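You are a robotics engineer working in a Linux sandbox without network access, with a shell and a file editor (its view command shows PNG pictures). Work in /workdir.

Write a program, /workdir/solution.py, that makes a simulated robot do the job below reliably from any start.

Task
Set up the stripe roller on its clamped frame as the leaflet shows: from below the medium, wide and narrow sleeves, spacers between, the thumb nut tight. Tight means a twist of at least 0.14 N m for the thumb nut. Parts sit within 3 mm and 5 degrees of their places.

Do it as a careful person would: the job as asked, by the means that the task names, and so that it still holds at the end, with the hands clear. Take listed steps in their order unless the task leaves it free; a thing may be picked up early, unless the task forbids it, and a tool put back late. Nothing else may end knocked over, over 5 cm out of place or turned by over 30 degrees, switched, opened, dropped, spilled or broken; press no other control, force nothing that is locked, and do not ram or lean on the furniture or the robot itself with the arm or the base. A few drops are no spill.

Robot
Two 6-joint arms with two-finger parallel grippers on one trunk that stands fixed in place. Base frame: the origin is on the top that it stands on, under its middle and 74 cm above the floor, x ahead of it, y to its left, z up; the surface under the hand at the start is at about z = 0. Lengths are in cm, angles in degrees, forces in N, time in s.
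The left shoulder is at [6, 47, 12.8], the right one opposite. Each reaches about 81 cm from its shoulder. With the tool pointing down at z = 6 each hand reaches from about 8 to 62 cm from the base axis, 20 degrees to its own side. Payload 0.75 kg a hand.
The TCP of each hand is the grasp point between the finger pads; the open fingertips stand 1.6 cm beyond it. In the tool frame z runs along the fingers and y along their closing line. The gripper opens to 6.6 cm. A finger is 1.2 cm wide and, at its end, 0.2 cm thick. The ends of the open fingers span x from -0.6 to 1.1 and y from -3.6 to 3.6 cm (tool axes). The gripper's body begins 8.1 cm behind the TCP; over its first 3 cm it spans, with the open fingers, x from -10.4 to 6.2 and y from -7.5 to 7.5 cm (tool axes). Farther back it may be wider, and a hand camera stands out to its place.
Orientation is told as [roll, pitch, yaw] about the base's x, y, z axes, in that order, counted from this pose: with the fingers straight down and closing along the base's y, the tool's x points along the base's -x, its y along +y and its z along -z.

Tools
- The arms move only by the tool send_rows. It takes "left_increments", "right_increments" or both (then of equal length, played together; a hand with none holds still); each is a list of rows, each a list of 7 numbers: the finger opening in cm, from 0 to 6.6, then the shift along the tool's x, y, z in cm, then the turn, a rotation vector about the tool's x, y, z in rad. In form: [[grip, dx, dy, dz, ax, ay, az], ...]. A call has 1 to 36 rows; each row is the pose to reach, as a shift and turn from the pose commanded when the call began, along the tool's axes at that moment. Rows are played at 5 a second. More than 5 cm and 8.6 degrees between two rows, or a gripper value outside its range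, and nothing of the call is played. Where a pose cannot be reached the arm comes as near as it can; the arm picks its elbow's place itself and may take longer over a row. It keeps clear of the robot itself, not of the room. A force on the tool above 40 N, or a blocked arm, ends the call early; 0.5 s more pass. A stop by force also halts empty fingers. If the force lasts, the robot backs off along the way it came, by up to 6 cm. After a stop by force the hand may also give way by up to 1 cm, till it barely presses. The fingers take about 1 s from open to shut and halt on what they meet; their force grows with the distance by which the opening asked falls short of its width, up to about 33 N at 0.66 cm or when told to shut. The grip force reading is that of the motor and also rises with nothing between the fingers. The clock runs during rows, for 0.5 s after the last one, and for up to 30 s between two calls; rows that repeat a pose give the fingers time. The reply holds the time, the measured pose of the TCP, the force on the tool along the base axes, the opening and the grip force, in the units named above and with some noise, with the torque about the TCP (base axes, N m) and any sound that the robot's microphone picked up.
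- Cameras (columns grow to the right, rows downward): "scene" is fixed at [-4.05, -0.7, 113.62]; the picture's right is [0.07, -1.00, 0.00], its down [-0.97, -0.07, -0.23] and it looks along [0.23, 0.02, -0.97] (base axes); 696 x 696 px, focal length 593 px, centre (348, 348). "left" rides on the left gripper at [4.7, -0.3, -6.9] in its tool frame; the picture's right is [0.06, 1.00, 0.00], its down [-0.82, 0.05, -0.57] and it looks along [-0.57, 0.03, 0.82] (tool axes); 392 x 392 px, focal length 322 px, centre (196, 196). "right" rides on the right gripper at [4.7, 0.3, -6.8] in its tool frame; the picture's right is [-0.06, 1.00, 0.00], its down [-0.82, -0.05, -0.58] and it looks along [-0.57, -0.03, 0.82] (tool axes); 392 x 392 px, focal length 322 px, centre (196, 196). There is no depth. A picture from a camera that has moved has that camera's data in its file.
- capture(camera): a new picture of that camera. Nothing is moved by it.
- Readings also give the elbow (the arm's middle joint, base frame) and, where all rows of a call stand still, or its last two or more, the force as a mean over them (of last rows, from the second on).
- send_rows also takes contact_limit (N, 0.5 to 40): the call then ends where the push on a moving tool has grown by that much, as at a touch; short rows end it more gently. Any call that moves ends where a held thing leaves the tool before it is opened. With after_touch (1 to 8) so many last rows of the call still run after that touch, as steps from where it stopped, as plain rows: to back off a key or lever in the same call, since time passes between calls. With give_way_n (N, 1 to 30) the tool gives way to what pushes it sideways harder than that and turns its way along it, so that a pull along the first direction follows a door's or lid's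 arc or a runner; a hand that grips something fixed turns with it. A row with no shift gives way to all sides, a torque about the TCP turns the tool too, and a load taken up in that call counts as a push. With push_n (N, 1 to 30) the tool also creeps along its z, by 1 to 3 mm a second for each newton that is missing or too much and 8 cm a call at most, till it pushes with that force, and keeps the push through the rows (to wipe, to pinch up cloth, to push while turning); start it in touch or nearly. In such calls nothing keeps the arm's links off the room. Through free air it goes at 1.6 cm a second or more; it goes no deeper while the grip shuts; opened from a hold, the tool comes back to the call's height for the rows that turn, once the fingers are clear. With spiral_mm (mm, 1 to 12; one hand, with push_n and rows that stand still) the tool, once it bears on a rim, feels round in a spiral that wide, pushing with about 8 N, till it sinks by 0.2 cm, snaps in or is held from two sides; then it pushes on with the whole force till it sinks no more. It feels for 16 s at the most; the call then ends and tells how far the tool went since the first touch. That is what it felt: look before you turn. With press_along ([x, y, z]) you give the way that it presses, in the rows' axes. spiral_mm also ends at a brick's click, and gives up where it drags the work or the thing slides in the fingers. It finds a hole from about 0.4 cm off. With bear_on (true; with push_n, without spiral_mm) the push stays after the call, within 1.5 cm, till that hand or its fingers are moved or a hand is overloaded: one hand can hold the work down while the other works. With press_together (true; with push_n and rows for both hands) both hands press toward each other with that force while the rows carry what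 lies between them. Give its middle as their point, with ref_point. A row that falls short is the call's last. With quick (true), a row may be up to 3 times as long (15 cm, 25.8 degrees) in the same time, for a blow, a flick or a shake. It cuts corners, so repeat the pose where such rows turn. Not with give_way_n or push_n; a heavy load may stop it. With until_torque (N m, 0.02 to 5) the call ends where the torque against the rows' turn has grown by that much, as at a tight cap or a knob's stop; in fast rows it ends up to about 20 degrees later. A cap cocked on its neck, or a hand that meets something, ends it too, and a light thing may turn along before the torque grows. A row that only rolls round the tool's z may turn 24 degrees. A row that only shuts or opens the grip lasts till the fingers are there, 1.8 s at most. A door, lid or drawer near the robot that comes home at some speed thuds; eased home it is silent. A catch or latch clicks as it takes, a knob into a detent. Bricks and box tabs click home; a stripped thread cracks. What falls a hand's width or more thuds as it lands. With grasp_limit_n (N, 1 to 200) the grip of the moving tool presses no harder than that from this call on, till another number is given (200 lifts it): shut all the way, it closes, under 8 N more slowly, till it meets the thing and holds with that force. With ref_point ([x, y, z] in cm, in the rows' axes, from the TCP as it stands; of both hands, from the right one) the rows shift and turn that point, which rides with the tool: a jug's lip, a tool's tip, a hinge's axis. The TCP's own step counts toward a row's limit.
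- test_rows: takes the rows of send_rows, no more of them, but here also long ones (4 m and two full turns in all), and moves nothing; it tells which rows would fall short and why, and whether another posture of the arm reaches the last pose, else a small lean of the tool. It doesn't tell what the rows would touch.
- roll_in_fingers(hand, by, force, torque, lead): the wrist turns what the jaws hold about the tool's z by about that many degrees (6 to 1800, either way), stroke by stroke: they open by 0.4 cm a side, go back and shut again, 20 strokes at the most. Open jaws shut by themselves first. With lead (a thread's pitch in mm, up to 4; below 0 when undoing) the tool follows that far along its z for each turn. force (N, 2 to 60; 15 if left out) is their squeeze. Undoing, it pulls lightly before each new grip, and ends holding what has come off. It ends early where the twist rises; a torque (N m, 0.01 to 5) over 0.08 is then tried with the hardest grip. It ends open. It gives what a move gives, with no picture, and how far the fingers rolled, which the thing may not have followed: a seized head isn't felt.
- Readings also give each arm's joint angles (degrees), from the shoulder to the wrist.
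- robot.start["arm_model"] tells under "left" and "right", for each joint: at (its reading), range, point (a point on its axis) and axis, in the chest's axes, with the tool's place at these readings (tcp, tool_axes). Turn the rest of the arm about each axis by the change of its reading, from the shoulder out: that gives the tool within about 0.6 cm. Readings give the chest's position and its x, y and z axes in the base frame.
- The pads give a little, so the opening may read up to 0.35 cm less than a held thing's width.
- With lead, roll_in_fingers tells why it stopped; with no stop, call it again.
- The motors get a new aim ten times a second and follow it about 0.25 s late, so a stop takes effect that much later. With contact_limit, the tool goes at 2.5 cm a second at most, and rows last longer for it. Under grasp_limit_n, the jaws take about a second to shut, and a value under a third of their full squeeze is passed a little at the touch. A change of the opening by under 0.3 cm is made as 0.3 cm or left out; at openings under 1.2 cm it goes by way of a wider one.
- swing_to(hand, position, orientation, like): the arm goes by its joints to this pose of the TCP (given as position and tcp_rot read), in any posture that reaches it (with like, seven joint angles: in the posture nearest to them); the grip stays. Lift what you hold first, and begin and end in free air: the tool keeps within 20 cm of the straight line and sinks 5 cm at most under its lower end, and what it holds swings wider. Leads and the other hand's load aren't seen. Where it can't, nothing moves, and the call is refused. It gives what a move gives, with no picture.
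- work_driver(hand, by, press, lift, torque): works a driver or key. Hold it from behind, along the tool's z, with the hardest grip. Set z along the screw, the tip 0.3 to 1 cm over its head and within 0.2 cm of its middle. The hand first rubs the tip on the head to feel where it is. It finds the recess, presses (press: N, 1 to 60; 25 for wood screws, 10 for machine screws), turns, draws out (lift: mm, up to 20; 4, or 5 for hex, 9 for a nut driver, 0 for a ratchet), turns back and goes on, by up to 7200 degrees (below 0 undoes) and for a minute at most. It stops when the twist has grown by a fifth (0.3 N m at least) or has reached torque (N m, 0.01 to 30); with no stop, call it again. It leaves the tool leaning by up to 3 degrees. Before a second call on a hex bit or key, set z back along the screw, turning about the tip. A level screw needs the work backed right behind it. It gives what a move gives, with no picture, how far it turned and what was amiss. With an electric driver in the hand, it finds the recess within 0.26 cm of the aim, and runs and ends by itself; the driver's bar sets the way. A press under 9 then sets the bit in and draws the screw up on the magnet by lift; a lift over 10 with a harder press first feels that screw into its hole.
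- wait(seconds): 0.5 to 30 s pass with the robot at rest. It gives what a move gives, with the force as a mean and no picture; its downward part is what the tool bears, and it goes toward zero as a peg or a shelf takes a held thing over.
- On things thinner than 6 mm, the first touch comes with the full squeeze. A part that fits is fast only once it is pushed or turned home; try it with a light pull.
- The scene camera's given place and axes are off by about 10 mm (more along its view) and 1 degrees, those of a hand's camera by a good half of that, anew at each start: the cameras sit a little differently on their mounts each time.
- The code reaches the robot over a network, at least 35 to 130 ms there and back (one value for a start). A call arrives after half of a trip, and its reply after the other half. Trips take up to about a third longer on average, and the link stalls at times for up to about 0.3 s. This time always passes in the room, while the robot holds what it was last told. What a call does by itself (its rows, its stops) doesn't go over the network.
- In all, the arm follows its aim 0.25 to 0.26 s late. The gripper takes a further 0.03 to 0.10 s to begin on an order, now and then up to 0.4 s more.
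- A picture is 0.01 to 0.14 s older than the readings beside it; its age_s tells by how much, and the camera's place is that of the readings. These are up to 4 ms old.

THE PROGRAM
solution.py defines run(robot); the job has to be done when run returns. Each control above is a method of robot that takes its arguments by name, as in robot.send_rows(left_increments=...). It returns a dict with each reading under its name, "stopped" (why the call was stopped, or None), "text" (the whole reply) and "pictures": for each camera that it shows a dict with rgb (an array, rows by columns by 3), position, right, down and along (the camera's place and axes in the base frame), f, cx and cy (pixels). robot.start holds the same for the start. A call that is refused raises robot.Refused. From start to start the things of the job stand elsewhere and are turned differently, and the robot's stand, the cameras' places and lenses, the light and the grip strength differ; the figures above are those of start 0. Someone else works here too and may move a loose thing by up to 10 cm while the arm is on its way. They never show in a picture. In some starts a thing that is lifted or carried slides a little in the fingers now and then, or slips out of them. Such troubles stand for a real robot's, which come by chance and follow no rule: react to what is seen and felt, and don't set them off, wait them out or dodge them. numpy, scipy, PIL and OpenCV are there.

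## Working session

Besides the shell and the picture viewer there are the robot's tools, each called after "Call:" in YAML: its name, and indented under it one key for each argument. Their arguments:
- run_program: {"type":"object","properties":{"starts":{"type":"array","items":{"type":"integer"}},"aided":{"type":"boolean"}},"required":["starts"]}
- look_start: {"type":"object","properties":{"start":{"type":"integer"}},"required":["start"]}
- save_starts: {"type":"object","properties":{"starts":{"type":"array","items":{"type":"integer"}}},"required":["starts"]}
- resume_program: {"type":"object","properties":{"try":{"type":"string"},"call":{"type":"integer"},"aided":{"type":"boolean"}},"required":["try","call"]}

Start 0 reads:
time_s: 0.0
left_position: [39.65, 47.12, 29.08]
left_tcp_rot: [-0.1, 1.1, 0.0]
left_force: [-0.8, -0.5, 0.1]
left_ft_torque: [0.0, 0.01, -0.04]
left_grip_width: 6.6
left_finger_force: 0.0
left_joint angles: [-0.2, -2.5, 0.0, 80.9, 0.1, 102.7, -0.3]
left_elbow: [10.7, 47.0, 42.99]
right_position: [29.93, -29.25, 29.78]
right_tcp_rot: [-0.6, 0.9, 0.0]
right_force: [0.4, 0.4, -0.5]
right_ft_torque: [-0.03, -0.04, 0.0]
right_grip_width: 6.6
right_finger_force: 0.1
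right_joint angles: [36.5, -9.6, 0.0, 87.3, 0.1, 103.4, 36.5]
right_elbow: [6.7, -46.51, 43.39]
chest position: [0.0, -0.01, 12.8]
chest axes: [[1.0, 0.0, 0.0], [0.0, 1.0, 0.0], [0.0, 0.0, 1.0]]
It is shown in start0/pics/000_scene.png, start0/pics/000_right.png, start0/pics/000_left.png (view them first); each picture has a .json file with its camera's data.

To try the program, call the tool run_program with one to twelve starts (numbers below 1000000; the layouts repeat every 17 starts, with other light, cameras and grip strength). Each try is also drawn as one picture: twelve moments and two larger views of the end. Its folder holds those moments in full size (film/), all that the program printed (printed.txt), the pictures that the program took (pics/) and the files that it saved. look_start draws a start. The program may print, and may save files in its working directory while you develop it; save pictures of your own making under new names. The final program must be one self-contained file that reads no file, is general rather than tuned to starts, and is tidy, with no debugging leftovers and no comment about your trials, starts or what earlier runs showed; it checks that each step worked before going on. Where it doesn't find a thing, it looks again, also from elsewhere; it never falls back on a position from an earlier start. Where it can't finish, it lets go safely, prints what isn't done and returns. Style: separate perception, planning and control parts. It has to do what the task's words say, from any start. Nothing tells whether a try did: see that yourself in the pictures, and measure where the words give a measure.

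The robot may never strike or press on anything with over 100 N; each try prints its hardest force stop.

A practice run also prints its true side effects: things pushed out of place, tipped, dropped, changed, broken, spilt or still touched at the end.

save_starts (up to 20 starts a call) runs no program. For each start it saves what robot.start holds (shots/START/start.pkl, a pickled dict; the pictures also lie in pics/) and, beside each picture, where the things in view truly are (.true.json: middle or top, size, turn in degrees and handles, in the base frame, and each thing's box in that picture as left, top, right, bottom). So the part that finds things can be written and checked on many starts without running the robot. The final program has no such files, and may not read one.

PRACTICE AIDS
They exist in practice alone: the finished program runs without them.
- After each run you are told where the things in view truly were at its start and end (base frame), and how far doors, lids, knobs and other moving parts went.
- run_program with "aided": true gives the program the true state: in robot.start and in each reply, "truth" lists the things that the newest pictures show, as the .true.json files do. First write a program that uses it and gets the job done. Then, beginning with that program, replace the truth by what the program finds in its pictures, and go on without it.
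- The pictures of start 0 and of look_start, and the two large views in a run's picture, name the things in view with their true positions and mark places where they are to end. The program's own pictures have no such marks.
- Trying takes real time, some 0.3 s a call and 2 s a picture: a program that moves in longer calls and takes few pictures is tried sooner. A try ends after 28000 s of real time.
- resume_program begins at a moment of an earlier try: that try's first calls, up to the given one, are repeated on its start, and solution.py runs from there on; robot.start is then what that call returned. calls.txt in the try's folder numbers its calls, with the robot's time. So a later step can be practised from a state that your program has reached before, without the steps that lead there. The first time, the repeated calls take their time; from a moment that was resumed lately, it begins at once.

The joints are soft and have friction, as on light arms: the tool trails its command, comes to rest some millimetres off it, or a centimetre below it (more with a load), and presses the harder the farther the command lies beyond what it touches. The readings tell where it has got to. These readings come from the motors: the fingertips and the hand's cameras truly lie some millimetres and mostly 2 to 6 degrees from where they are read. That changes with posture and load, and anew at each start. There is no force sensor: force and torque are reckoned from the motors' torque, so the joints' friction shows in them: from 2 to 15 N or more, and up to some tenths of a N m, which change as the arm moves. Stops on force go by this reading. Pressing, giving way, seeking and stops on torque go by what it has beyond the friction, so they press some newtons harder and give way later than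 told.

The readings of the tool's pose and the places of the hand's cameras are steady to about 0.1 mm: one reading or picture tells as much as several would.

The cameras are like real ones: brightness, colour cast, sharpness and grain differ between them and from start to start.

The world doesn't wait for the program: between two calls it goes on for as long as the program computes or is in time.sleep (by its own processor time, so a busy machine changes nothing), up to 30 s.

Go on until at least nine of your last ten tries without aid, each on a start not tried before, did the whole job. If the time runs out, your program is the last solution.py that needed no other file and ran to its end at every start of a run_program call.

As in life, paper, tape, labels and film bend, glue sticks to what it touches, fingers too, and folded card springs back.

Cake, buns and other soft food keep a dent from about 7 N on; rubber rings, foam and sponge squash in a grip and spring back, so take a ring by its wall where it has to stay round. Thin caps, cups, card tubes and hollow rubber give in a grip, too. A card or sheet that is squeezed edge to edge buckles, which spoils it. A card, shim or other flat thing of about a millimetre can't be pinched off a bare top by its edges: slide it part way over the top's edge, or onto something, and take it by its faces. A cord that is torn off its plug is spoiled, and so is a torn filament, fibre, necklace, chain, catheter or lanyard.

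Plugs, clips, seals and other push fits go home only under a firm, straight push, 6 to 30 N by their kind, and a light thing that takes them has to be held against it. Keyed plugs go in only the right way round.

```bash
cd /workdir; ls -laR . | head -50; cat start0/pics/*.json; nproc; free -g; python3 -c "import cv2, scipy, numpy; print(cv2.__version__, scipy.__version__, numpy.__version__)"
```

```text
.:
total 16
drwxr-xr-x  4 agent agent 4096 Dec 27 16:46 .
drwxr-xr-x 22 root  root  4096 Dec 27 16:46 ..
drwxr-xr-x  2 agent agent 4096 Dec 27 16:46 pics
drwxr-xr-x  3 agent agent 4096 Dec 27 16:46 start0

./pics:
total 8
drwxr-xr-x 2 agent agent 4096 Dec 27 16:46 .
drwxr-xr-x 4 agent agent 4096 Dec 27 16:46 ..

./start0:
total 12
drwxr-xr-x 3 agent agent 4096 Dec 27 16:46 .
drwxr-xr-x 4 agent agent 4096 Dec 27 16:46 ..
drwxr-xr-x 2 agent agent 4096 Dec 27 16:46 pics

./start0/pics:
total 1148
drwxr-xr-x 2 agent agent   4096 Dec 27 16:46 .
drwxr-xr-x 3 agent agent   4096 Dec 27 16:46 ..
-rw-r--r-- 1 agent agent    194 Jan  1  1970 000_left.json
-rw-r--r-- 1 agent agent 226812 Jan  1  1970 000_left.png
-rw-r--r-- 1 agent agent    196 Jan  1  1970 000_right.json
-rw-r--r-- 1 agent agent 199236 Jan  1  1970 000_right.png
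-rw-r--r-- 1 agent agent    195 Jan  1  1970 000_scene.json
-rw-r--r-- 1 agent agent 720929 Jan  1  1970 000_scene.png
{"position": [35.05, 46.85, 36.11], "right": [-0.0579, 0.9984, -0.003], "down": [0.828, 0.0498, 0.5585], "along": [0.5577, 0.0299, -0.8295], "f": 322.2, "cx": 196.0, "cy": 196.0, "age_s": 0.033}{"position": [25.37, -28.88, 36.64], "right": [0.0612, 0.998, -0.015], "down": [0.8252, -0.0421, 0.5633], "along": [0.5615, -0.0467, -0.8262], "f": 322.2, "cx": 196.0, "cy": 196.0, "age_s": 0.034}{"position": [-4.05, -0.7, 113.62], "right": [0.0721, -0.9974, 0.0], "down": [-0.9713, -0.0702, -0.2272], "along": [0.2266, 0.0164, -0.9739], "f": 592.6, "cx": 348.0, "cy": 348.0, "age_s": 0.024}2
               total        used        free      shared  buff/cache   available
Mem:               3           0           3           0           0           3
Swap:              0           0           0
4.12.0 1.16.1 2.3.5
```

View /workdir/start0/pics/000_scene.png

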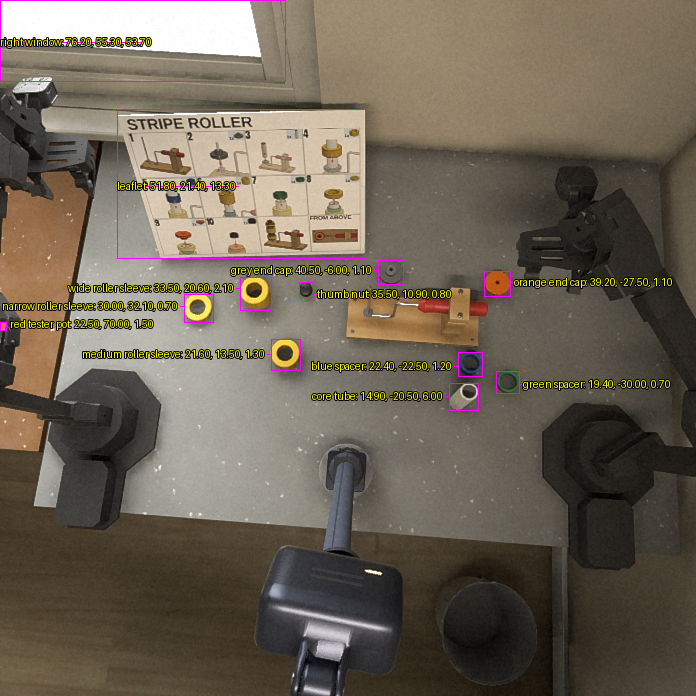

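View /workdir/start0/pics/000_right.png

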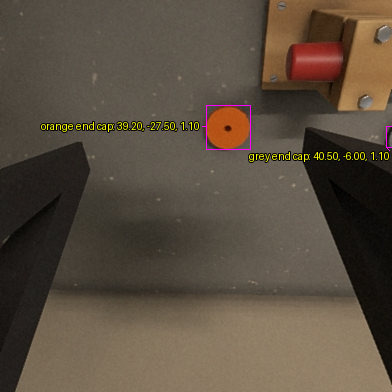

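View /workdir/start0/pics/000_left.png

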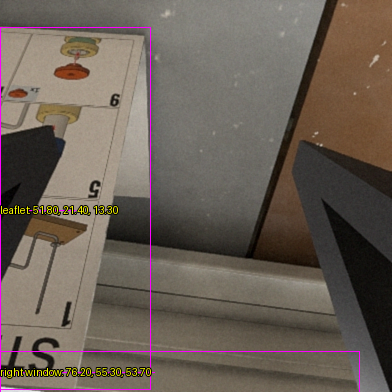

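Call:
save_starts:
  starts: [0,1,2,3,4,5,6,7,8,9,10,11,12,13,14,15,16]

```text
shots/0: start.pkl, pics/000_scene.true.json, pics/000_right.true.json, pics/000_left.true.json
shots/1: start.pkl, pics/000_scene.true.json, pics/000_right.true.json, pics/000_left.true.json
shots/2: start.pkl, pics/000_scene.true.json, pics/000_right.true.json, pics/000_left.true.json
shots/3: start.pkl, pics/000_scene.true.json, pics/000_right.true.json, pics/000_left.true.json
shots/4: start.pkl, pics/000_scene.true.json, pics/000_right.true.json, pics/000_left.true.json
shots/5: start.pkl, pics/000_scene.true.json, pics/000_right.true.json, pics/000_left.true.json
shots/6: start.pkl, pics/000_scene.true.json, pics/000_right.true.json, pics/000_left.true.json
shots/7: start.pkl, pics/000_scene.true.json, pics/000_right.true.json, pics/000_left.true.json
shots/8: start.pkl, pics/000_scene.true.json, pics/000_right.true.json, pics/000_left.true.json
shots/9: start.pkl, pics/000_scene.true.json, pics/000_right.true.json, pics/000_left.true.json
shots/10: start.pkl, pics/000_scene.true.json, pics/000_right.true.json, pics/000_left.true.json
shots/11: start.pkl, pics/000_scene.true.json, pics/000_right.true.json, pics/000_left.true.json
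shots/12: start.pkl, pics/000_scene.true.json, pics/000_right.true.json, pics/000_left.true.json
shots/13: start.pkl, pics/000_scene.true.json, pics/000_right.true.json, pics/000_left.true.json
shots/14: start.pkl, pics/000_scene.true.json, pics/000_right.true.json, pics/000_left.true.json
shots/15: start.pkl, pics/000_scene.true.json, pics/000_right.true.json, pics/000_left.true.json
shots/16: start.pkl, pics/000_scene.true.json, pics/000_right.true.json, pics/000_left.true.json
```

Call:
look_start:
  start: 1

```text
time_s: 0.0
left_position: [30.02, 46.97, 32.39]
left_tcp_rot: [0.2, 1.0, -0.6]
left_force: [-0.2, 0.1, -0.9]
left_ft_torque: [-0.01, -0.03, 0.04]
left_grip_width: 6.61
left_finger_force: 0.0
left_joint angles: [0.3, -19.1, 0.0, 91.1, -0.2, 109.0, -0.4]
left_elbow: [1.8, 47.01, 43.12]
right_position: [29.74, -29.49, 32.33]
right_tcp_rot: [-0.6, 0.7, 0.1]
right_force: [-0.6, 0.4, 0.3]
right_ft_torque: [0.03, 0.04, 0.0]
right_grip_width: 6.61
right_finger_force: 0.1
right_joint angles: [36.4, -9.0, 0.0, 81.7, 0.0, 108.3, 36.2]
right_elbow: [7.0, -46.3, 43.4]
chest position: [-0.0, 0.01, 12.81]
chest axes: [[1.0, 0.0004, 0.0], [-0.0004, 1.0, 0.0], [0.0, 0.0, 1.0]]
pictures: runs/002_start1/pics/000_scene.png, runs/002_start1/pics/000_right.png, runs/002_start1/pics/000_left.png
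```

```bash
cd /workdir; ls shots/0 shots/0/pics; cat shots/0/pics/000_scene.true.json; python3 -c "
import pickle
s=pickle.load(open('shots/0/start.pkl','rb'))
for k,v in s.items():
    if k!='pictures': print(k,v)
print({k:(v if k!='rgb' else v.shape) for k,v in s['pictures']['scene'].items()})
"
```

```text
shots/0:
pics
start.pkl

shots/0/pics:
000_left.json
000_left.png
000_left.true.json
000_right.json
000_right.png
000_right.true.json
000_scene.json
000_scene.png
000_scene.true.json
{"time_s": 0.0, "things": [{"name": "grey end cap", "centre": [40.5, -6.0, 1.1], "size": [4.9, 4.9, 2.1], "yaw": -124.0, "tilt": 0, "foot_top_z": [0.0, 2.1], "box": [378, 260, 403, 284]}, {"name": "orange end cap", "centre": [39.2, -27.5, 1.1], "size": [4.9, 4.9, 2.1], "yaw": -131.0, "tilt": 0, "foot_top_z": [0.0, 2.1], "box": [484, 271, 510, 296]}, {"name": "core tube", "centre": [14.9, -20.5, 6.0], "size": [3.0, 3.0, 12.0], "yaw": -80.0, "tilt": 0, "foot_top_z": [0.0, 12.0], "box": [449, 383, 478, 410]}, {"name": "medium roller sleeve", "centre": [21.6, 13.5, 1.3], "size": [5.5, 5.5, 2.5], "yaw": -122.0, "tilt": 0, "foot_top_z": [0.0, 2.5], "box": [271, 339, 300, 370]}, {"name": "blue spacer", "centre": [22.4, -22.5, 1.2], "size": [4.1, 4.1, 2.4], "yaw": 130.0, "tilt": 0, "foot_top_z": [0.0, 2.4], "box": [458, 352, 482, 376]}, {"name": "wide roller sleeve", "centre": [33.5, 20.6, 2.1], "size": [5.5, 5.5, 4.2], "yaw": 56.0, "tilt": 0, "foot_top_z": [0.0, 4.2], "box": [240, 277, 271, 310]}, {"name": "green spacer", "centre": [19.4, -30.0, 0.7], "size": [4.1, 4.1, 1.4], "yaw": -73.0, "tilt": 0, "foot_top_z": [0.0, 1.4], "box": [496, 371, 519, 393]}, {"name": "narrow roller sleeve", "centre": [30.0, 32.1, 0.7], "size": [5.5, 5.5, 1.4], "yaw": -69.0, "tilt": 0, "foot_top_z": [0.0, 1.4],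 "box": [184, 294, 213, 322]}, {"name": "thumb nut", "centre": [35.5, 10.9, 0.8], "size": [2.8, 2.8, 1.6], "yaw": 143.0, "tilt": 0, "foot_top_z": [0.0, 1.6], "box": [299, 282, 313, 297]}, {"name": "leaflet", "centre": [51.8, 21.4, 13.3], "size": [42.0, 19.3, 26.5], "yaw": -85.0, "tilt": 0, "foot_top_z": [0.0, 26.5], "box": [117, 109, 365, 258]}, {"name": "red tester pot", "centre": [22.5, 70.0, 1.5], "size": [3.6, 3.6, 3.0], "yaw": -85.0, "tilt": 0, "foot_top_z": [0.0, 3.0], "box": [0, 322, 6, 330]}, {"name": "right window", "centre": [76.2, 55.3, 53.7], "handles": [[69.5, 91.4, 45.0]], "moves": "turns", "axis": [0.0, 0.0, -1.0], "pivot": [79.0, 16.4, -74.0], "now": 0.0, "shut_open": [0.0, 40.0], "box": [0, 0, 285, 81]}]}stopped None
text time_s: 0.0
left_position: [39.65, 47.12, 29.08]
left_tcp_rot: [-0.1, 1.1, 0.0]
left_force: [-0.8, -0.5, 0.1]
left_ft_torque: [0.0, 0.01, -0.04]
left_grip_width: 6.6
left_finger_force: 0.0
left_joint angles: [-0.2, -2.5, 0.0, 80.9, 0.1, 102.7, -0.3]
left_elbow: [10.7, 47.0, 42.99]
right_position: [29.93, -29.25, 29.78]
right_tcp_rot: [-0.6, 0.9, 0.0]
right_force: [0.4, 0.4, -0.5]
right_ft_torque: [-0.03, -0.04, 0.0]
right_grip_width: 6.6
right_finger_force: 0.1
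right_joint angles: [36.5, -9.6, 0.0, 87.3, 0.1, 103.4, 36.5]
right_elbow: [6.7, -46.51, 43.39]
chest position: [0.0, -0.01, 12.8]
chest axes: [[1.0, 0.0, 0.0], [0.0, 1.0, 0.0], [0.0, 0.0, 1.0]]
time_s 0.0
left_position [39.65, 47.12, 29.08]
left_tcp_rot [-0.1, 1.1, 0.0]
left_force [-0.8, -0.5, 0.1]
left_ft_torque [0.0, 0.01, -0.04]
left_grip_width 6.6
left_finger_force 0.0
left_joint angles [-0.2, -2.5, 0.0, 80.9, 0.1, 102.7, -0.3]
left_elbow [10.7, 47.0, 42.99]
right_position [29.93, -29.25, 29.78]
right_tcp_rot [-0.6, 0.9, 0.0]
right_force [0.4, 0.4, -0.5]
right_ft_torque [-0.03, -0.04, 0.0]
right_grip_width 6.6
right_finger_force 0.1
right_joint angles [36.5, -9.6, 0.0, 87.3, 0.1, 103.4, 36.5]
right_elbow [6.7, -46.51, 43.39]
chest position [0.0, -0.01, 12.8]
chest axes [[1.0, 0.0, 0.0], [0.0, 1.0, 0.0], [0.0, 0.0, 1.0]]
arm_model {'left': {'at': [-0.22, -2.46, 0.0, 80.91, 0.06, 102.73, -0.3], 'range': [[-175.0, 175.0], [-104.0, 70.0], [0.0, 0.0], [2.0, 178.0], [-175.0, 175.0], [-105.0, 126.0], [-175.0, 175.0]], 'point': [[6.0, 47.0, -4.8], [6.0, 47.0, 0.0], [6.0, 47.0, 0.0], [10.66, 47.02, 30.23], [30.26, 47.09, 34.24], [40.06, 47.13, 36.24], [39.84, 47.12, 25.77]], 'axis': [[0.0, 0.0, -1.0], [-0.0039, 1.0, 0.0], [0.0, 0.0, 0.0], [-0.0039, 1.0, 0.0], [-0.9797, -0.0038, -0.2003], [-0.0037, 1.0, -0.0009], [0.0206, 0.001, 0.9998]], 'slides': [False, False, False, False, False, False, False], 'tcp': [39.65, 47.11, 16.27], 'tool_axes': [[-0.9998, 0.0009, 0.0198], [0.0008, 1.0, -0.001], [-0.0198, -0.001, -0.9998]]}, 'right': {'at': [36.54, -9.61, 0.0, 87.33, 0.07, 103.38, 36.52], 'range': [[-175.0, 175.0], [-104.0, 70.0], [0.0, 0.0], [2.0, 178.0], [-175.0, 175.0], [-105.0, 126.0], [-175.0, 175.0]], 'point': [[6.0, -47.0, -4.8], [6.0, -47.0, 0.0], [6.0, -47.0, 0.0], [6.69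, -46.49, 30.58], [22.4, -34.85, 34.83], [30.25, -29.03, 36.96], [30.08, -29.14, 26.49]], 'axis': [[0.0, 0.0, 1.0], [-0.5953, 0.8035, 0.0], [0.0, 0.0, 0.0], [-0.5953, 0.8035, 0.0], [0.7851, 0.5817, 0.2127], [-0.5955, 0.8033, 0.0011], [-0.0161, -0.0106, -0.9998]], 'slides': [False, False, False, False, False, False, False], 'tcp': [29.93, -29.24, 16.99], 'tool_axes': [[-0.9999, 0.0003, 0.0153], [0.0002, 0.9999, -0.0106], [-0.0153, -0.0106, -0.9998]]}}
{'position': array([ -4.05,  -0.7 , 113.62]), 'right': array([ 0.0721, -0.9974,  0.    ]), 'down': array([-0.9713, -0.0702, -0.2272]), 'along': array([ 0.2266,  0.0164, -0.9739]), 'f': 592.6, 'cx': 348.0, 'cy': 348.0, 'age_s': 0.024, 'rgb': (696, 696, 3)}
```

View /workdir/runs/002_start1/pics/000_scene.png

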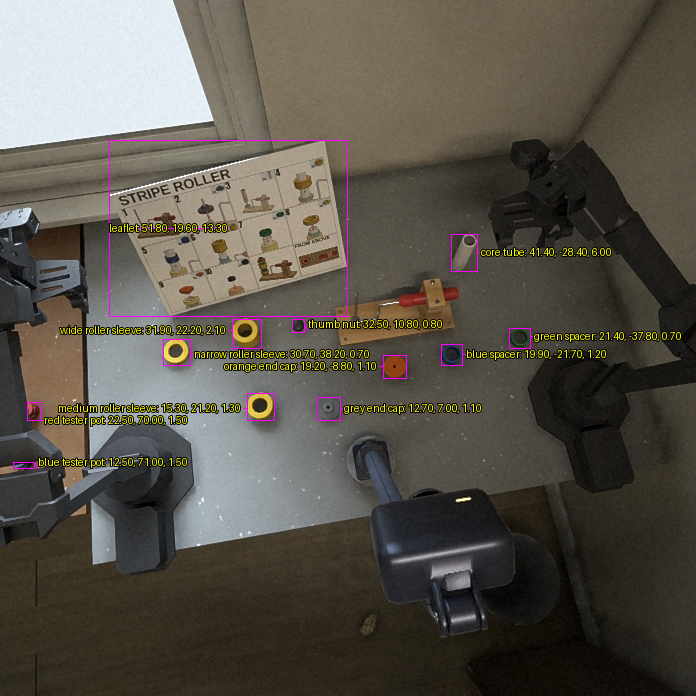

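```bash
cd /workdir; mkdir -p dev; cat > dev/mont.py <<'E'
import pickle, numpy as np, cv2, json
from PIL import Image
ims=[]
for i in range(17):
    s=pickle.load(open(f'shots/{i}/start.pkl','rb'))
    p=s['pictures']['scene']
    # rectify on z=0
    xs=np.arange(70,-5,-0.2); ys=np.arange(55,-55,-0.2)
    X,Y=np.meshgrid(xs,ys,indexing='ij')
    P=np.stack([X,Y,0*X],-1)-p['position']
    u=p['cx']+p['f']*(P@p['right'])/(P@p['along']); v=p['cy']+p['f']*(P@p['down'])/(P@p['along'])
    im=cv2.remap(p['rgb'],u.astype('f4'),v.astype('f4'),cv2.INTER_CUBIC)
    cv2.putText(im,str(i),(5,25),0,0.8,(255,255,0),2)
    ims.append(im)
    print(i,p['position'],p['f'],s['left_position'],s['right_position'],s['chest position'])
ims.append(ims[0]*0)
for k in range(2):
    Image.fromarray(np.vstack([np.hstack(ims[9*k+3*r:9*k+3*r+3]) for r in range(3)])).save(f'dev/m{k}.png')
s=pickle.load(open(f'shots/0/start.pkl','rb'))
Image.fromarray(cv2.resize(s['pictures']['scene']['rgb'][100:270,110:375],None,fx=5,fy=5,interpolation=cv2.INTER_CUBIC)).save('dev/leaf.png')
E
python3 dev/mont.py; python3 - <<'E'
import json
for i in range(17):
    t=json.load(open(f'/workdir/shots/{i}/pics/000_scene.true.json'))['things']
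    print(i,'; '.join(f"{x['name'][:9]} {x['centre'][:2]}" for x in t if 'size' in x and 'pot' not in x['name']))
for i in range(17):
    t=json.load(open(f'/workdir/shots/{i}/pics/000_scene.true.json'))['things']
    print(i,'; '.join(f"{x['name'][:9]} {x['size']} {x['tilt']}" for x in t if 'size' in x and 'pot' not in x['name']))
E
```

```text
0 [ -4.05  -0.7  113.62] 592.6 [39.65, 47.12, 29.08] [29.93, -29.25, 29.78] [0.0, -0.01, 12.8]
1 [ -7.62   6.88 111.71] 521.3 [30.02, 46.97, 32.39] [29.74, -29.49, 32.33] [-0.0, 0.01, 12.81]
2 [-22.73   3.66 147.46] 825.3 [39.65, 46.87, 29.12] [28.05, -21.6, 29.77] [-0.01, 0.0, 12.78]
3 [-12.07 -14.9  106.58] 706.1 [39.64, 46.99, 28.98] [31.33, -27.67, 29.76] [0.02, 0.0, 12.79]
4 [ -5.51  35.04 107.81] 685.5 [39.67, 47.01, 29.11] [31.52, -32.9, 29.78] [-0.0, 0.01, 12.8]
5 [-16.64   4.52 107.86] 692.2 [39.65, 46.98, 29.09] [31.51, -27.58, 29.78] [-0.01, -0.0, 12.8]
6 [-16.64  22.53 139.95] 853.0 [28.05, 7.1, 29.55] [29.71, -19.18, 29.74] [0.01, 0.01, 12.8]
7 [ -4.25   4.04 116.14] 489.8 [30.04, 47.11, 34.3] [26.59, -32.34, 34.88] [0.02, -0.01, 12.8]
8 [-15.22  22.59 112.76] 629.4 [39.6, 46.93, 29.12] [35.15, -33.74, 29.75] [0.01, 0.01, 12.79]
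9 [-11.72  20.58 147.18] 877.2 [39.63, 47.0, 28.97] [30.6, -28.59, 29.79] [-0.01, 0.03, 12.81]
10 [ -2.1  -12.37 111.89] 491.5 [39.67, 46.9, 29.09] [35.95, -46.4, 29.78] [0.02, -0.01, 12.8]
11 [-19.96  19.42 110.25] 608.4 [30.02, 47.13, 32.46] [30.25, -34.21, 32.94] [0.01, 0.0, 12.81]
12 [  0.66   3.26 112.13] 573.0 [39.63, 47.11, 29.14] [37.93, -40.45, 29.83] [0.0, 0.01, 12.81]
13 [  2.34 -32.44 113.3 ] 627.8 [30.01, 46.89, 32.37] [32.79, -44.37, 32.57] [0.01, -0.0, 12.8]
14 [ -4.3    4.8  111.33] 584.3 [39.64, 47.01, 29.16] [29.95, -36.12, 29.83] [-0.0, -0.01, 12.8]
15 [-24.52   8.14 142.88] 823.2 [39.61, 46.89, 29.08] [30.25, -39.19, 29.81] [0.0, 0.01, 12.81]
16 [-10.49 -11.42 109.82] 426.6 [29.99, 46.91, 32.36] [35.09, -40.82, 32.08] [0.01, -0.01, 12.8]
0 grey end  [40.5, -6.0]; orange en [39.2, -27.5]; core tube [14.9, -20.5]; medium ro [21.6, 13.5]; blue spac [22.4, -22.5]; wide roll [33.5, 20.6]; green spa [19.4, -30.0]; narrow ro [30.0, 32.1]; thumb nut [35.5, 10.9]; leaflet [51.8, 21.4]
1 grey end  [12.7, 7.0]; orange en [19.2, -8.8]; core tube [41.4, -28.4]; medium ro [15.3, 21.2]; blue spac [19.9, -21.7]; wide roll [31.9, 22.2]; green spa [21.4, -37.8]; narrow ro [30.7, 38.2]; thumb nut [32.5, 10.8]; leaflet [51.8, 19.6]
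2 grey end  [31.6, 30.6]; orange en [47.3, -13.5]; core tube [27.0, -32.1]; medium ro [25.2, 20.9]; blue spac [18.1, -12.6]; wide roll [28.5, 11.2]; green spa [39.3, -41.4]; narrow ro [36.3, 42.2]; thumb nut [27.5, 1.8]; leaflet [52.8, 23.6]
3 grey end  [27.5, 7.0]; orange en [13.1, 2.0]; core tube [16.2, -16.5]; medium ro [15.3, 10.2]; blue spac [23.4, -9.6]; wide roll [35.7, 20.6]; green spa [31.6, -30.8]; narrow ro [17.5, 23.3]; thumb nut [28.1, 13.9]; leaflet [53.2, 12.7]
4 grey end  [36.5, -15.6]; orange en [5.9, -10.9]; core tube [19.0, -35.8]; medium ro [10.2, 14.1]; blue spac [15.8, -5.8]; wide roll [21.4, 12.1]; green spa [18.6, -16.6]; narrow ro [21.7, 32.4]; thumb nut [33.1, 0.5]; leaflet [46.9, 21.1]
5 grey end  [16.9, 8.2]; orange en [11.9, -0.1]; core tube [36.0, -23.7]; medium ro [14.7, 16.6]; blue spac [11.1, -8.0]; wide roll [28.5, 22.1]; green spa [22.0, -26.2]; narrow ro [18.7, 32.4]; thumb nut [27.3, 6.1]; leaflet [43.3, 12.9]
6 grey end  [16.8, 28.6]; orange en [25.6, 7.6]; core tube [42.0, -14.8]; medium ro [16.7, 17.7]; blue spac [26.7, -6.5]; wide roll [37.5, 22.3]; green spa [20.5, -36.3]; thumb nut [33.5, 4.1]; leaflet [55.1, 13.7]
7 grey end  [11.8, -14.8]; orange en [47.7, -13.0]; core tube [10.9, -31.6]; medium ro [26.9, 18.8]; blue spac [21.1, -28.7]; wide roll [31.1, 8.0]; green spa [22.1, -45.9]; narrow ro [27.6, 32.4]; thumb nut [39.1, 5.2]
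8 grey end  [13.0, 0.8]; orange en [41.8, -30.0]; core tube [36.6, -1.0]; medium ro [31.9, 22.3]; blue spac [23.4, -24.3]; wide roll [22.8, 12.3]; green spa [11.9, -31.3]; narrow ro [19.7, 32.8]; thumb nut [31.1, 13.7]; leaflet [50.9, 28.5]
9 grey end  [24.0, 12.7]; orange en [12.9, -24.7]; core tube [19.1, -14.2]; medium ro [24.1, 22.4]; blue spac [24.3, -27.6]; wide roll [40.6, 17.2]; green spa [36.4, -39.7]; narrow ro [20.4, 31.5]; thumb nut [39.1, 5.0]; leaflet [60.0, 20.5]
10 grey end  [23.5, -5.8]; orange en [29.0, -41.5]; core tube [42.7, -30.1]; medium ro [25.6, 11.4]; blue spac [28.0, -20.9]; wide roll [35.8, 14.8]; green spa [18.7, -29.0]; narrow ro [27.4, 30.3]; thumb nut [31.1, 4.1]
11 grey end  [4.8, -10.8]; orange en [27.7, -26.6]; core tube [36.9, -18.2]; medium ro [15.0, 14.5]; blue spac [13.5, -11.7]; wide roll [28.5, 20.8]; green spa [25.7, -36.4]; narrow ro [29.3, 33.4]; thumb nut [28.9, 8.3]; leaflet [48.7, 22.8]
12 grey end  [24.7, 8.7]; orange en [37.1, -26.2]; core tube [47.3, -27.4]; medium ro [15.4, 19.5]; blue spac [23.5, -19.7]; wide roll [38.0, 24.0]; green spa [19.5, -35.9]; narrow ro [22.8, 32.9]; thumb nut [31.3, 8.1]; leaflet [54.6, 16.8]
13 grey end  [20.5, -3.8]; orange en [43.7, -15.4]; core tube [6.9, -25.2]; medium ro [21.8, 17.2]; blue spac [25.4, -22.4]; wide roll [42.6, 16.0]; green spa [39.3, -39.4]; narrow ro [27.1, 32.0]; thumb nut [27.0, -6.2]
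14 grey end  [21.3, -0.3]; orange en [31.0, -31.5]; core tube [42.2, -21.7]; medium ro [19.7, 17.9]; blue spac [17.4, -15.7]; wide roll [32.8, 17.2]; green spa [17.3, -25.8]; narrow ro [23.0, 27.2]; thumb nut [34.8, 8.5]
15 grey end  [11.8, 6.6]; orange en [8.5, -8.7]; core tube [46.0, -28.5]; medium ro [10.5, 16.0]; blue spac [11.3, -22.5]; wide roll [30.3, 17.2]; green spa [22.5, -33.9]; narrow ro [30.3, 26.4]; thumb nut [37.1, -4.0]; leaflet [47.2, 21.2]
16 grey end  [21.3, 5.5]; orange en [13.7, -4.7]; core tube [45.0, -19.0]; medium ro [22.2, 24.3]; blue spac [27.2, -28.9]; wide roll [31.4, 21.4]; green spa [9.9, -30.0]; narrow ro [24.2, 34.6]; thumb nut [30.2, 13.6]
0 grey end  [4.9, 4.9, 2.1] 0; orange en [4.9, 4.9, 2.1] 0; core tube [3.0, 3.0, 12.0] 0; medium ro [5.5, 5.5, 2.5] 0; blue spac [4.1, 4.1, 2.4] 0; wide roll [5.5, 5.5, 4.2] 0; green spa [4.1, 4.1, 1.4] 0; narrow ro [5.5, 5.5, 1.4] 0; thumb nut [2.8, 2.8, 1.6] 0; leaflet [42.0, 19.3, 26.5] 0
1 grey end  [4.9, 4.9, 2.1] 0; orange en [4.9, 4.9, 2.1] 0; core tube [3.0, 3.0, 12.0] 0; medium ro [5.5, 5.5, 2.5] 0; blue spac [4.1, 4.1, 2.4] 0; wide roll [5.5, 5.5, 4.2] 0; green spa [4.1, 4.1, 1.4] 0; narrow ro [5.5, 5.5, 1.4] 0; thumb nut [2.8, 2.8, 1.6] 0; leaflet [42.0, 19.3, 26.5] 0
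2 grey end  [4.9, 4.9, 2.1] 0; orange en [4.9, 4.9, 2.1] 0; core tube [3.0, 3.0, 12.0] 0; medium ro [5.5, 5.5, 2.5] 0; blue spac [4.1, 4.1, 2.4] 0; wide roll [5.5, 5.5, 4.2] 0; green spa [4.1, 4.1, 1.4] 0; narrow ro [5.5, 5.5, 1.4] 0; thumb nut [2.8, 2.8, 1.6] 0; leaflet [42.0, 19.3, 26.5] 0
3 grey end  [4.9, 4.9, 2.1] 0; orange en [4.9, 4.9, 2.1] 0; core tube [3.0, 3.0, 12.0] 0; medium ro [5.5, 5.5, 2.5] 0; blue spac [4.1, 4.1, 2.4] 0; wide roll [5.5, 5.5, 4.2] 0; green spa [4.1, 4.1, 1.4] 0; narrow ro [5.5, 5.5, 1.4] 0; thumb nut [2.8, 2.8, 1.6] 0; leaflet [42.0, 19.3, 26.5] 0
4 grey end  [4.9, 4.9, 2.1] 0; orange en [4.9, 4.9, 2.1] 0; core tube [3.0, 3.0, 12.0] 0; medium ro [5.5, 5.5, 2.5] 0; blue spac [4.1, 4.1, 2.4] 0; wide roll [5.5, 5.5, 4.2] 0; green spa [4.1, 4.1, 1.4] 0; narrow ro [5.5, 5.5, 1.4] 0; thumb nut [2.8, 2.8, 1.6] 0; leaflet [42.0, 19.3, 26.5] 0
5 grey end  [4.9, 4.9, 2.1] 0; orange en [4.9, 4.9, 2.1] 0; core tube [3.0, 3.0, 12.0] 0; medium ro [5.5, 5.5, 2.5] 0; blue spac [4.1, 4.1, 2.4] 0; wide roll [5.5, 5.5, 4.2] 0; green spa [4.1, 4.1, 1.4] 0; narrow ro [5.5, 5.5, 1.4] 0; thumb nut [2.8, 2.8, 1.6] 0; leaflet [42.0, 19.3, 26.5] 0
6 grey end  [4.9, 4.9, 2.1] 0; orange en [4.9, 4.9, 2.1] 0; core tube [3.0, 3.0, 12.0] 0; medium ro [5.5, 5.5, 2.5] 0; blue spac [4.1, 4.1, 2.4] 0; wide roll [5.5, 5.5, 4.2] 0; green spa [4.1, 4.1, 1.4] 0; thumb nut [2.8, 2.8, 1.6] 0; leaflet [42.0, 19.3, 26.5] 0
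7 grey end  [4.9, 4.9, 2.1] 0; orange en [4.9, 4.9, 2.1] 0; core tube [3.0, 3.0, 12.0] 0; medium ro [5.5, 5.5, 2.5] 0; blue spac [4.1, 4.1, 2.4] 0; wide roll [5.5, 5.5, 4.2] 0; green spa [4.1, 4.1, 1.4] 0; narrow ro [5.5, 5.5, 1.4] 0; thumb nut [2.8, 2.8, 1.6] 0
8 grey end  [4.9, 4.9, 2.1] 0; orange en [4.9, 4.9, 2.1] 0; core tube [3.0, 3.0, 12.0] 0; medium ro [5.5, 5.5, 2.5] 0; blue spac [4.1, 4.1, 2.4] 0; wide roll [5.5, 5.5, 4.2] 0; green spa [4.1, 4.1, 1.4] 0; narrow ro [5.5, 5.5, 1.4] 0; thumb nut [2.8, 2.8, 1.6] 0; leaflet [42.0, 19.3, 26.5] 0
9 grey end  [4.9, 4.9, 2.1] 0; orange en [4.9, 4.9, 2.1] 0; core tube [3.0, 3.0, 12.0] 0; medium ro [5.5, 5.5, 2.5] 0; blue spac [4.1, 4.1, 2.4] 0; wide roll [5.5, 5.5, 4.2] 0; green spa [4.1, 4.1, 1.4] 0; narrow ro [5.5, 5.5, 1.4] 0; thumb nut [2.8, 2.8, 1.6] 0; leaflet [42.0, 19.3, 26.5] 0
10 grey end  [4.9, 4.9, 2.1] 0; orange en [4.9, 4.9, 2.1] 0; core tube [3.0, 3.0, 12.0] 0; medium ro [5.5, 5.5, 2.5] 0; blue spac [4.1, 4.1, 2.4] 0; wide roll [5.5, 5.5, 4.2] 0; green spa [4.1, 4.1, 1.4] 0; narrow ro [5.5, 5.5, 1.4] 0; thumb nut [2.8, 2.8, 1.6] 0
11 grey end  [4.9, 4.9, 2.1] 0; orange en [4.9, 4.9, 2.1] 0; core tube [3.0, 3.0, 12.0] 0; medium ro [5.5, 5.5, 2.5] 0; blue spac [4.1, 4.1, 2.4] 0; wide roll [5.5, 5.5, 4.2] 0; green spa [4.1, 4.1, 1.4] 0; narrow ro [5.5, 5.5, 1.4] 0; thumb nut [2.8, 2.8, 1.6] 0; leaflet [42.0, 19.3, 26.5] 0
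12 grey end  [4.9, 4.9, 2.1] 0; orange en [4.9, 4.9, 2.1] 0; core tube [3.0, 3.0, 12.0] 0; medium ro [5.5, 5.5, 2.5] 0; blue spac [4.1, 4.1, 2.4] 0; wide roll [5.5, 5.5, 4.2] 0; green spa [4.1, 4.1, 1.4] 0; narrow ro [5.5, 5.5, 1.4] 0; thumb nut [2.8, 2.8, 1.6] 0; leaflet [42.0, 19.3, 26.5] 0
13 grey end  [4.9, 4.9, 2.1] 0; orange en [4.9, 4.9, 2.1] 0; core tube [3.0, 3.0, 12.0] 0; medium ro [5.5, 5.5, 2.5] 0; blue spac [4.1, 4.1, 2.4] 0; wide roll [5.5, 5.5, 4.2] 0; green spa [4.1, 4.1, 1.4] 0; narrow ro [5.5, 5.5, 1.4] 0; thumb nut [2.8, 2.8, 1.6] 0
14 grey end  [4.9, 4.9, 2.1] 0; orange en [4.9, 4.9, 2.1] 0; core tube [3.0, 3.0, 12.0] 0; medium ro [5.5, 5.5, 2.5] 0; blue spac [4.1, 4.1, 2.4] 0; wide roll [5.5, 5.5, 4.2] 0; green spa [4.1, 4.1, 1.4] 0; narrow ro [5.5, 5.5, 1.4] 0; thumb nut [2.8, 2.8, 1.6] 0
15 grey end  [4.9, 4.9, 2.1] 0; orange en [4.9, 4.9, 2.1] 0; core tube [3.0, 3.0, 12.0] 0; medium ro [5.5, 5.5, 2.5] 0; blue spac [4.1, 4.1, 2.4] 0; wide roll [5.5, 5.5, 4.2] 0; green spa [4.1, 4.1, 1.4] 0; narrow ro [5.5, 5.5, 1.4] 0; thumb nut [2.8, 2.8, 1.6] 0; leaflet [42.0, 19.3, 26.5] 0
16 grey end  [4.9, 4.9, 2.1] 0; orange en [4.9, 4.9, 2.1] 0; core tube [3.0, 3.0, 12.0] 0; medium ro [5.5, 5.5, 2.5] 0; blue spac [4.1, 4.1, 2.4] 0; wide roll [5.5, 5.5, 4.2] 0; green spa [4.1, 4.1, 1.4] 0; narrow ro [5.5, 5.5, 1.4] 0; thumb nut [2.8, 2.8, 1.6] 0
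```

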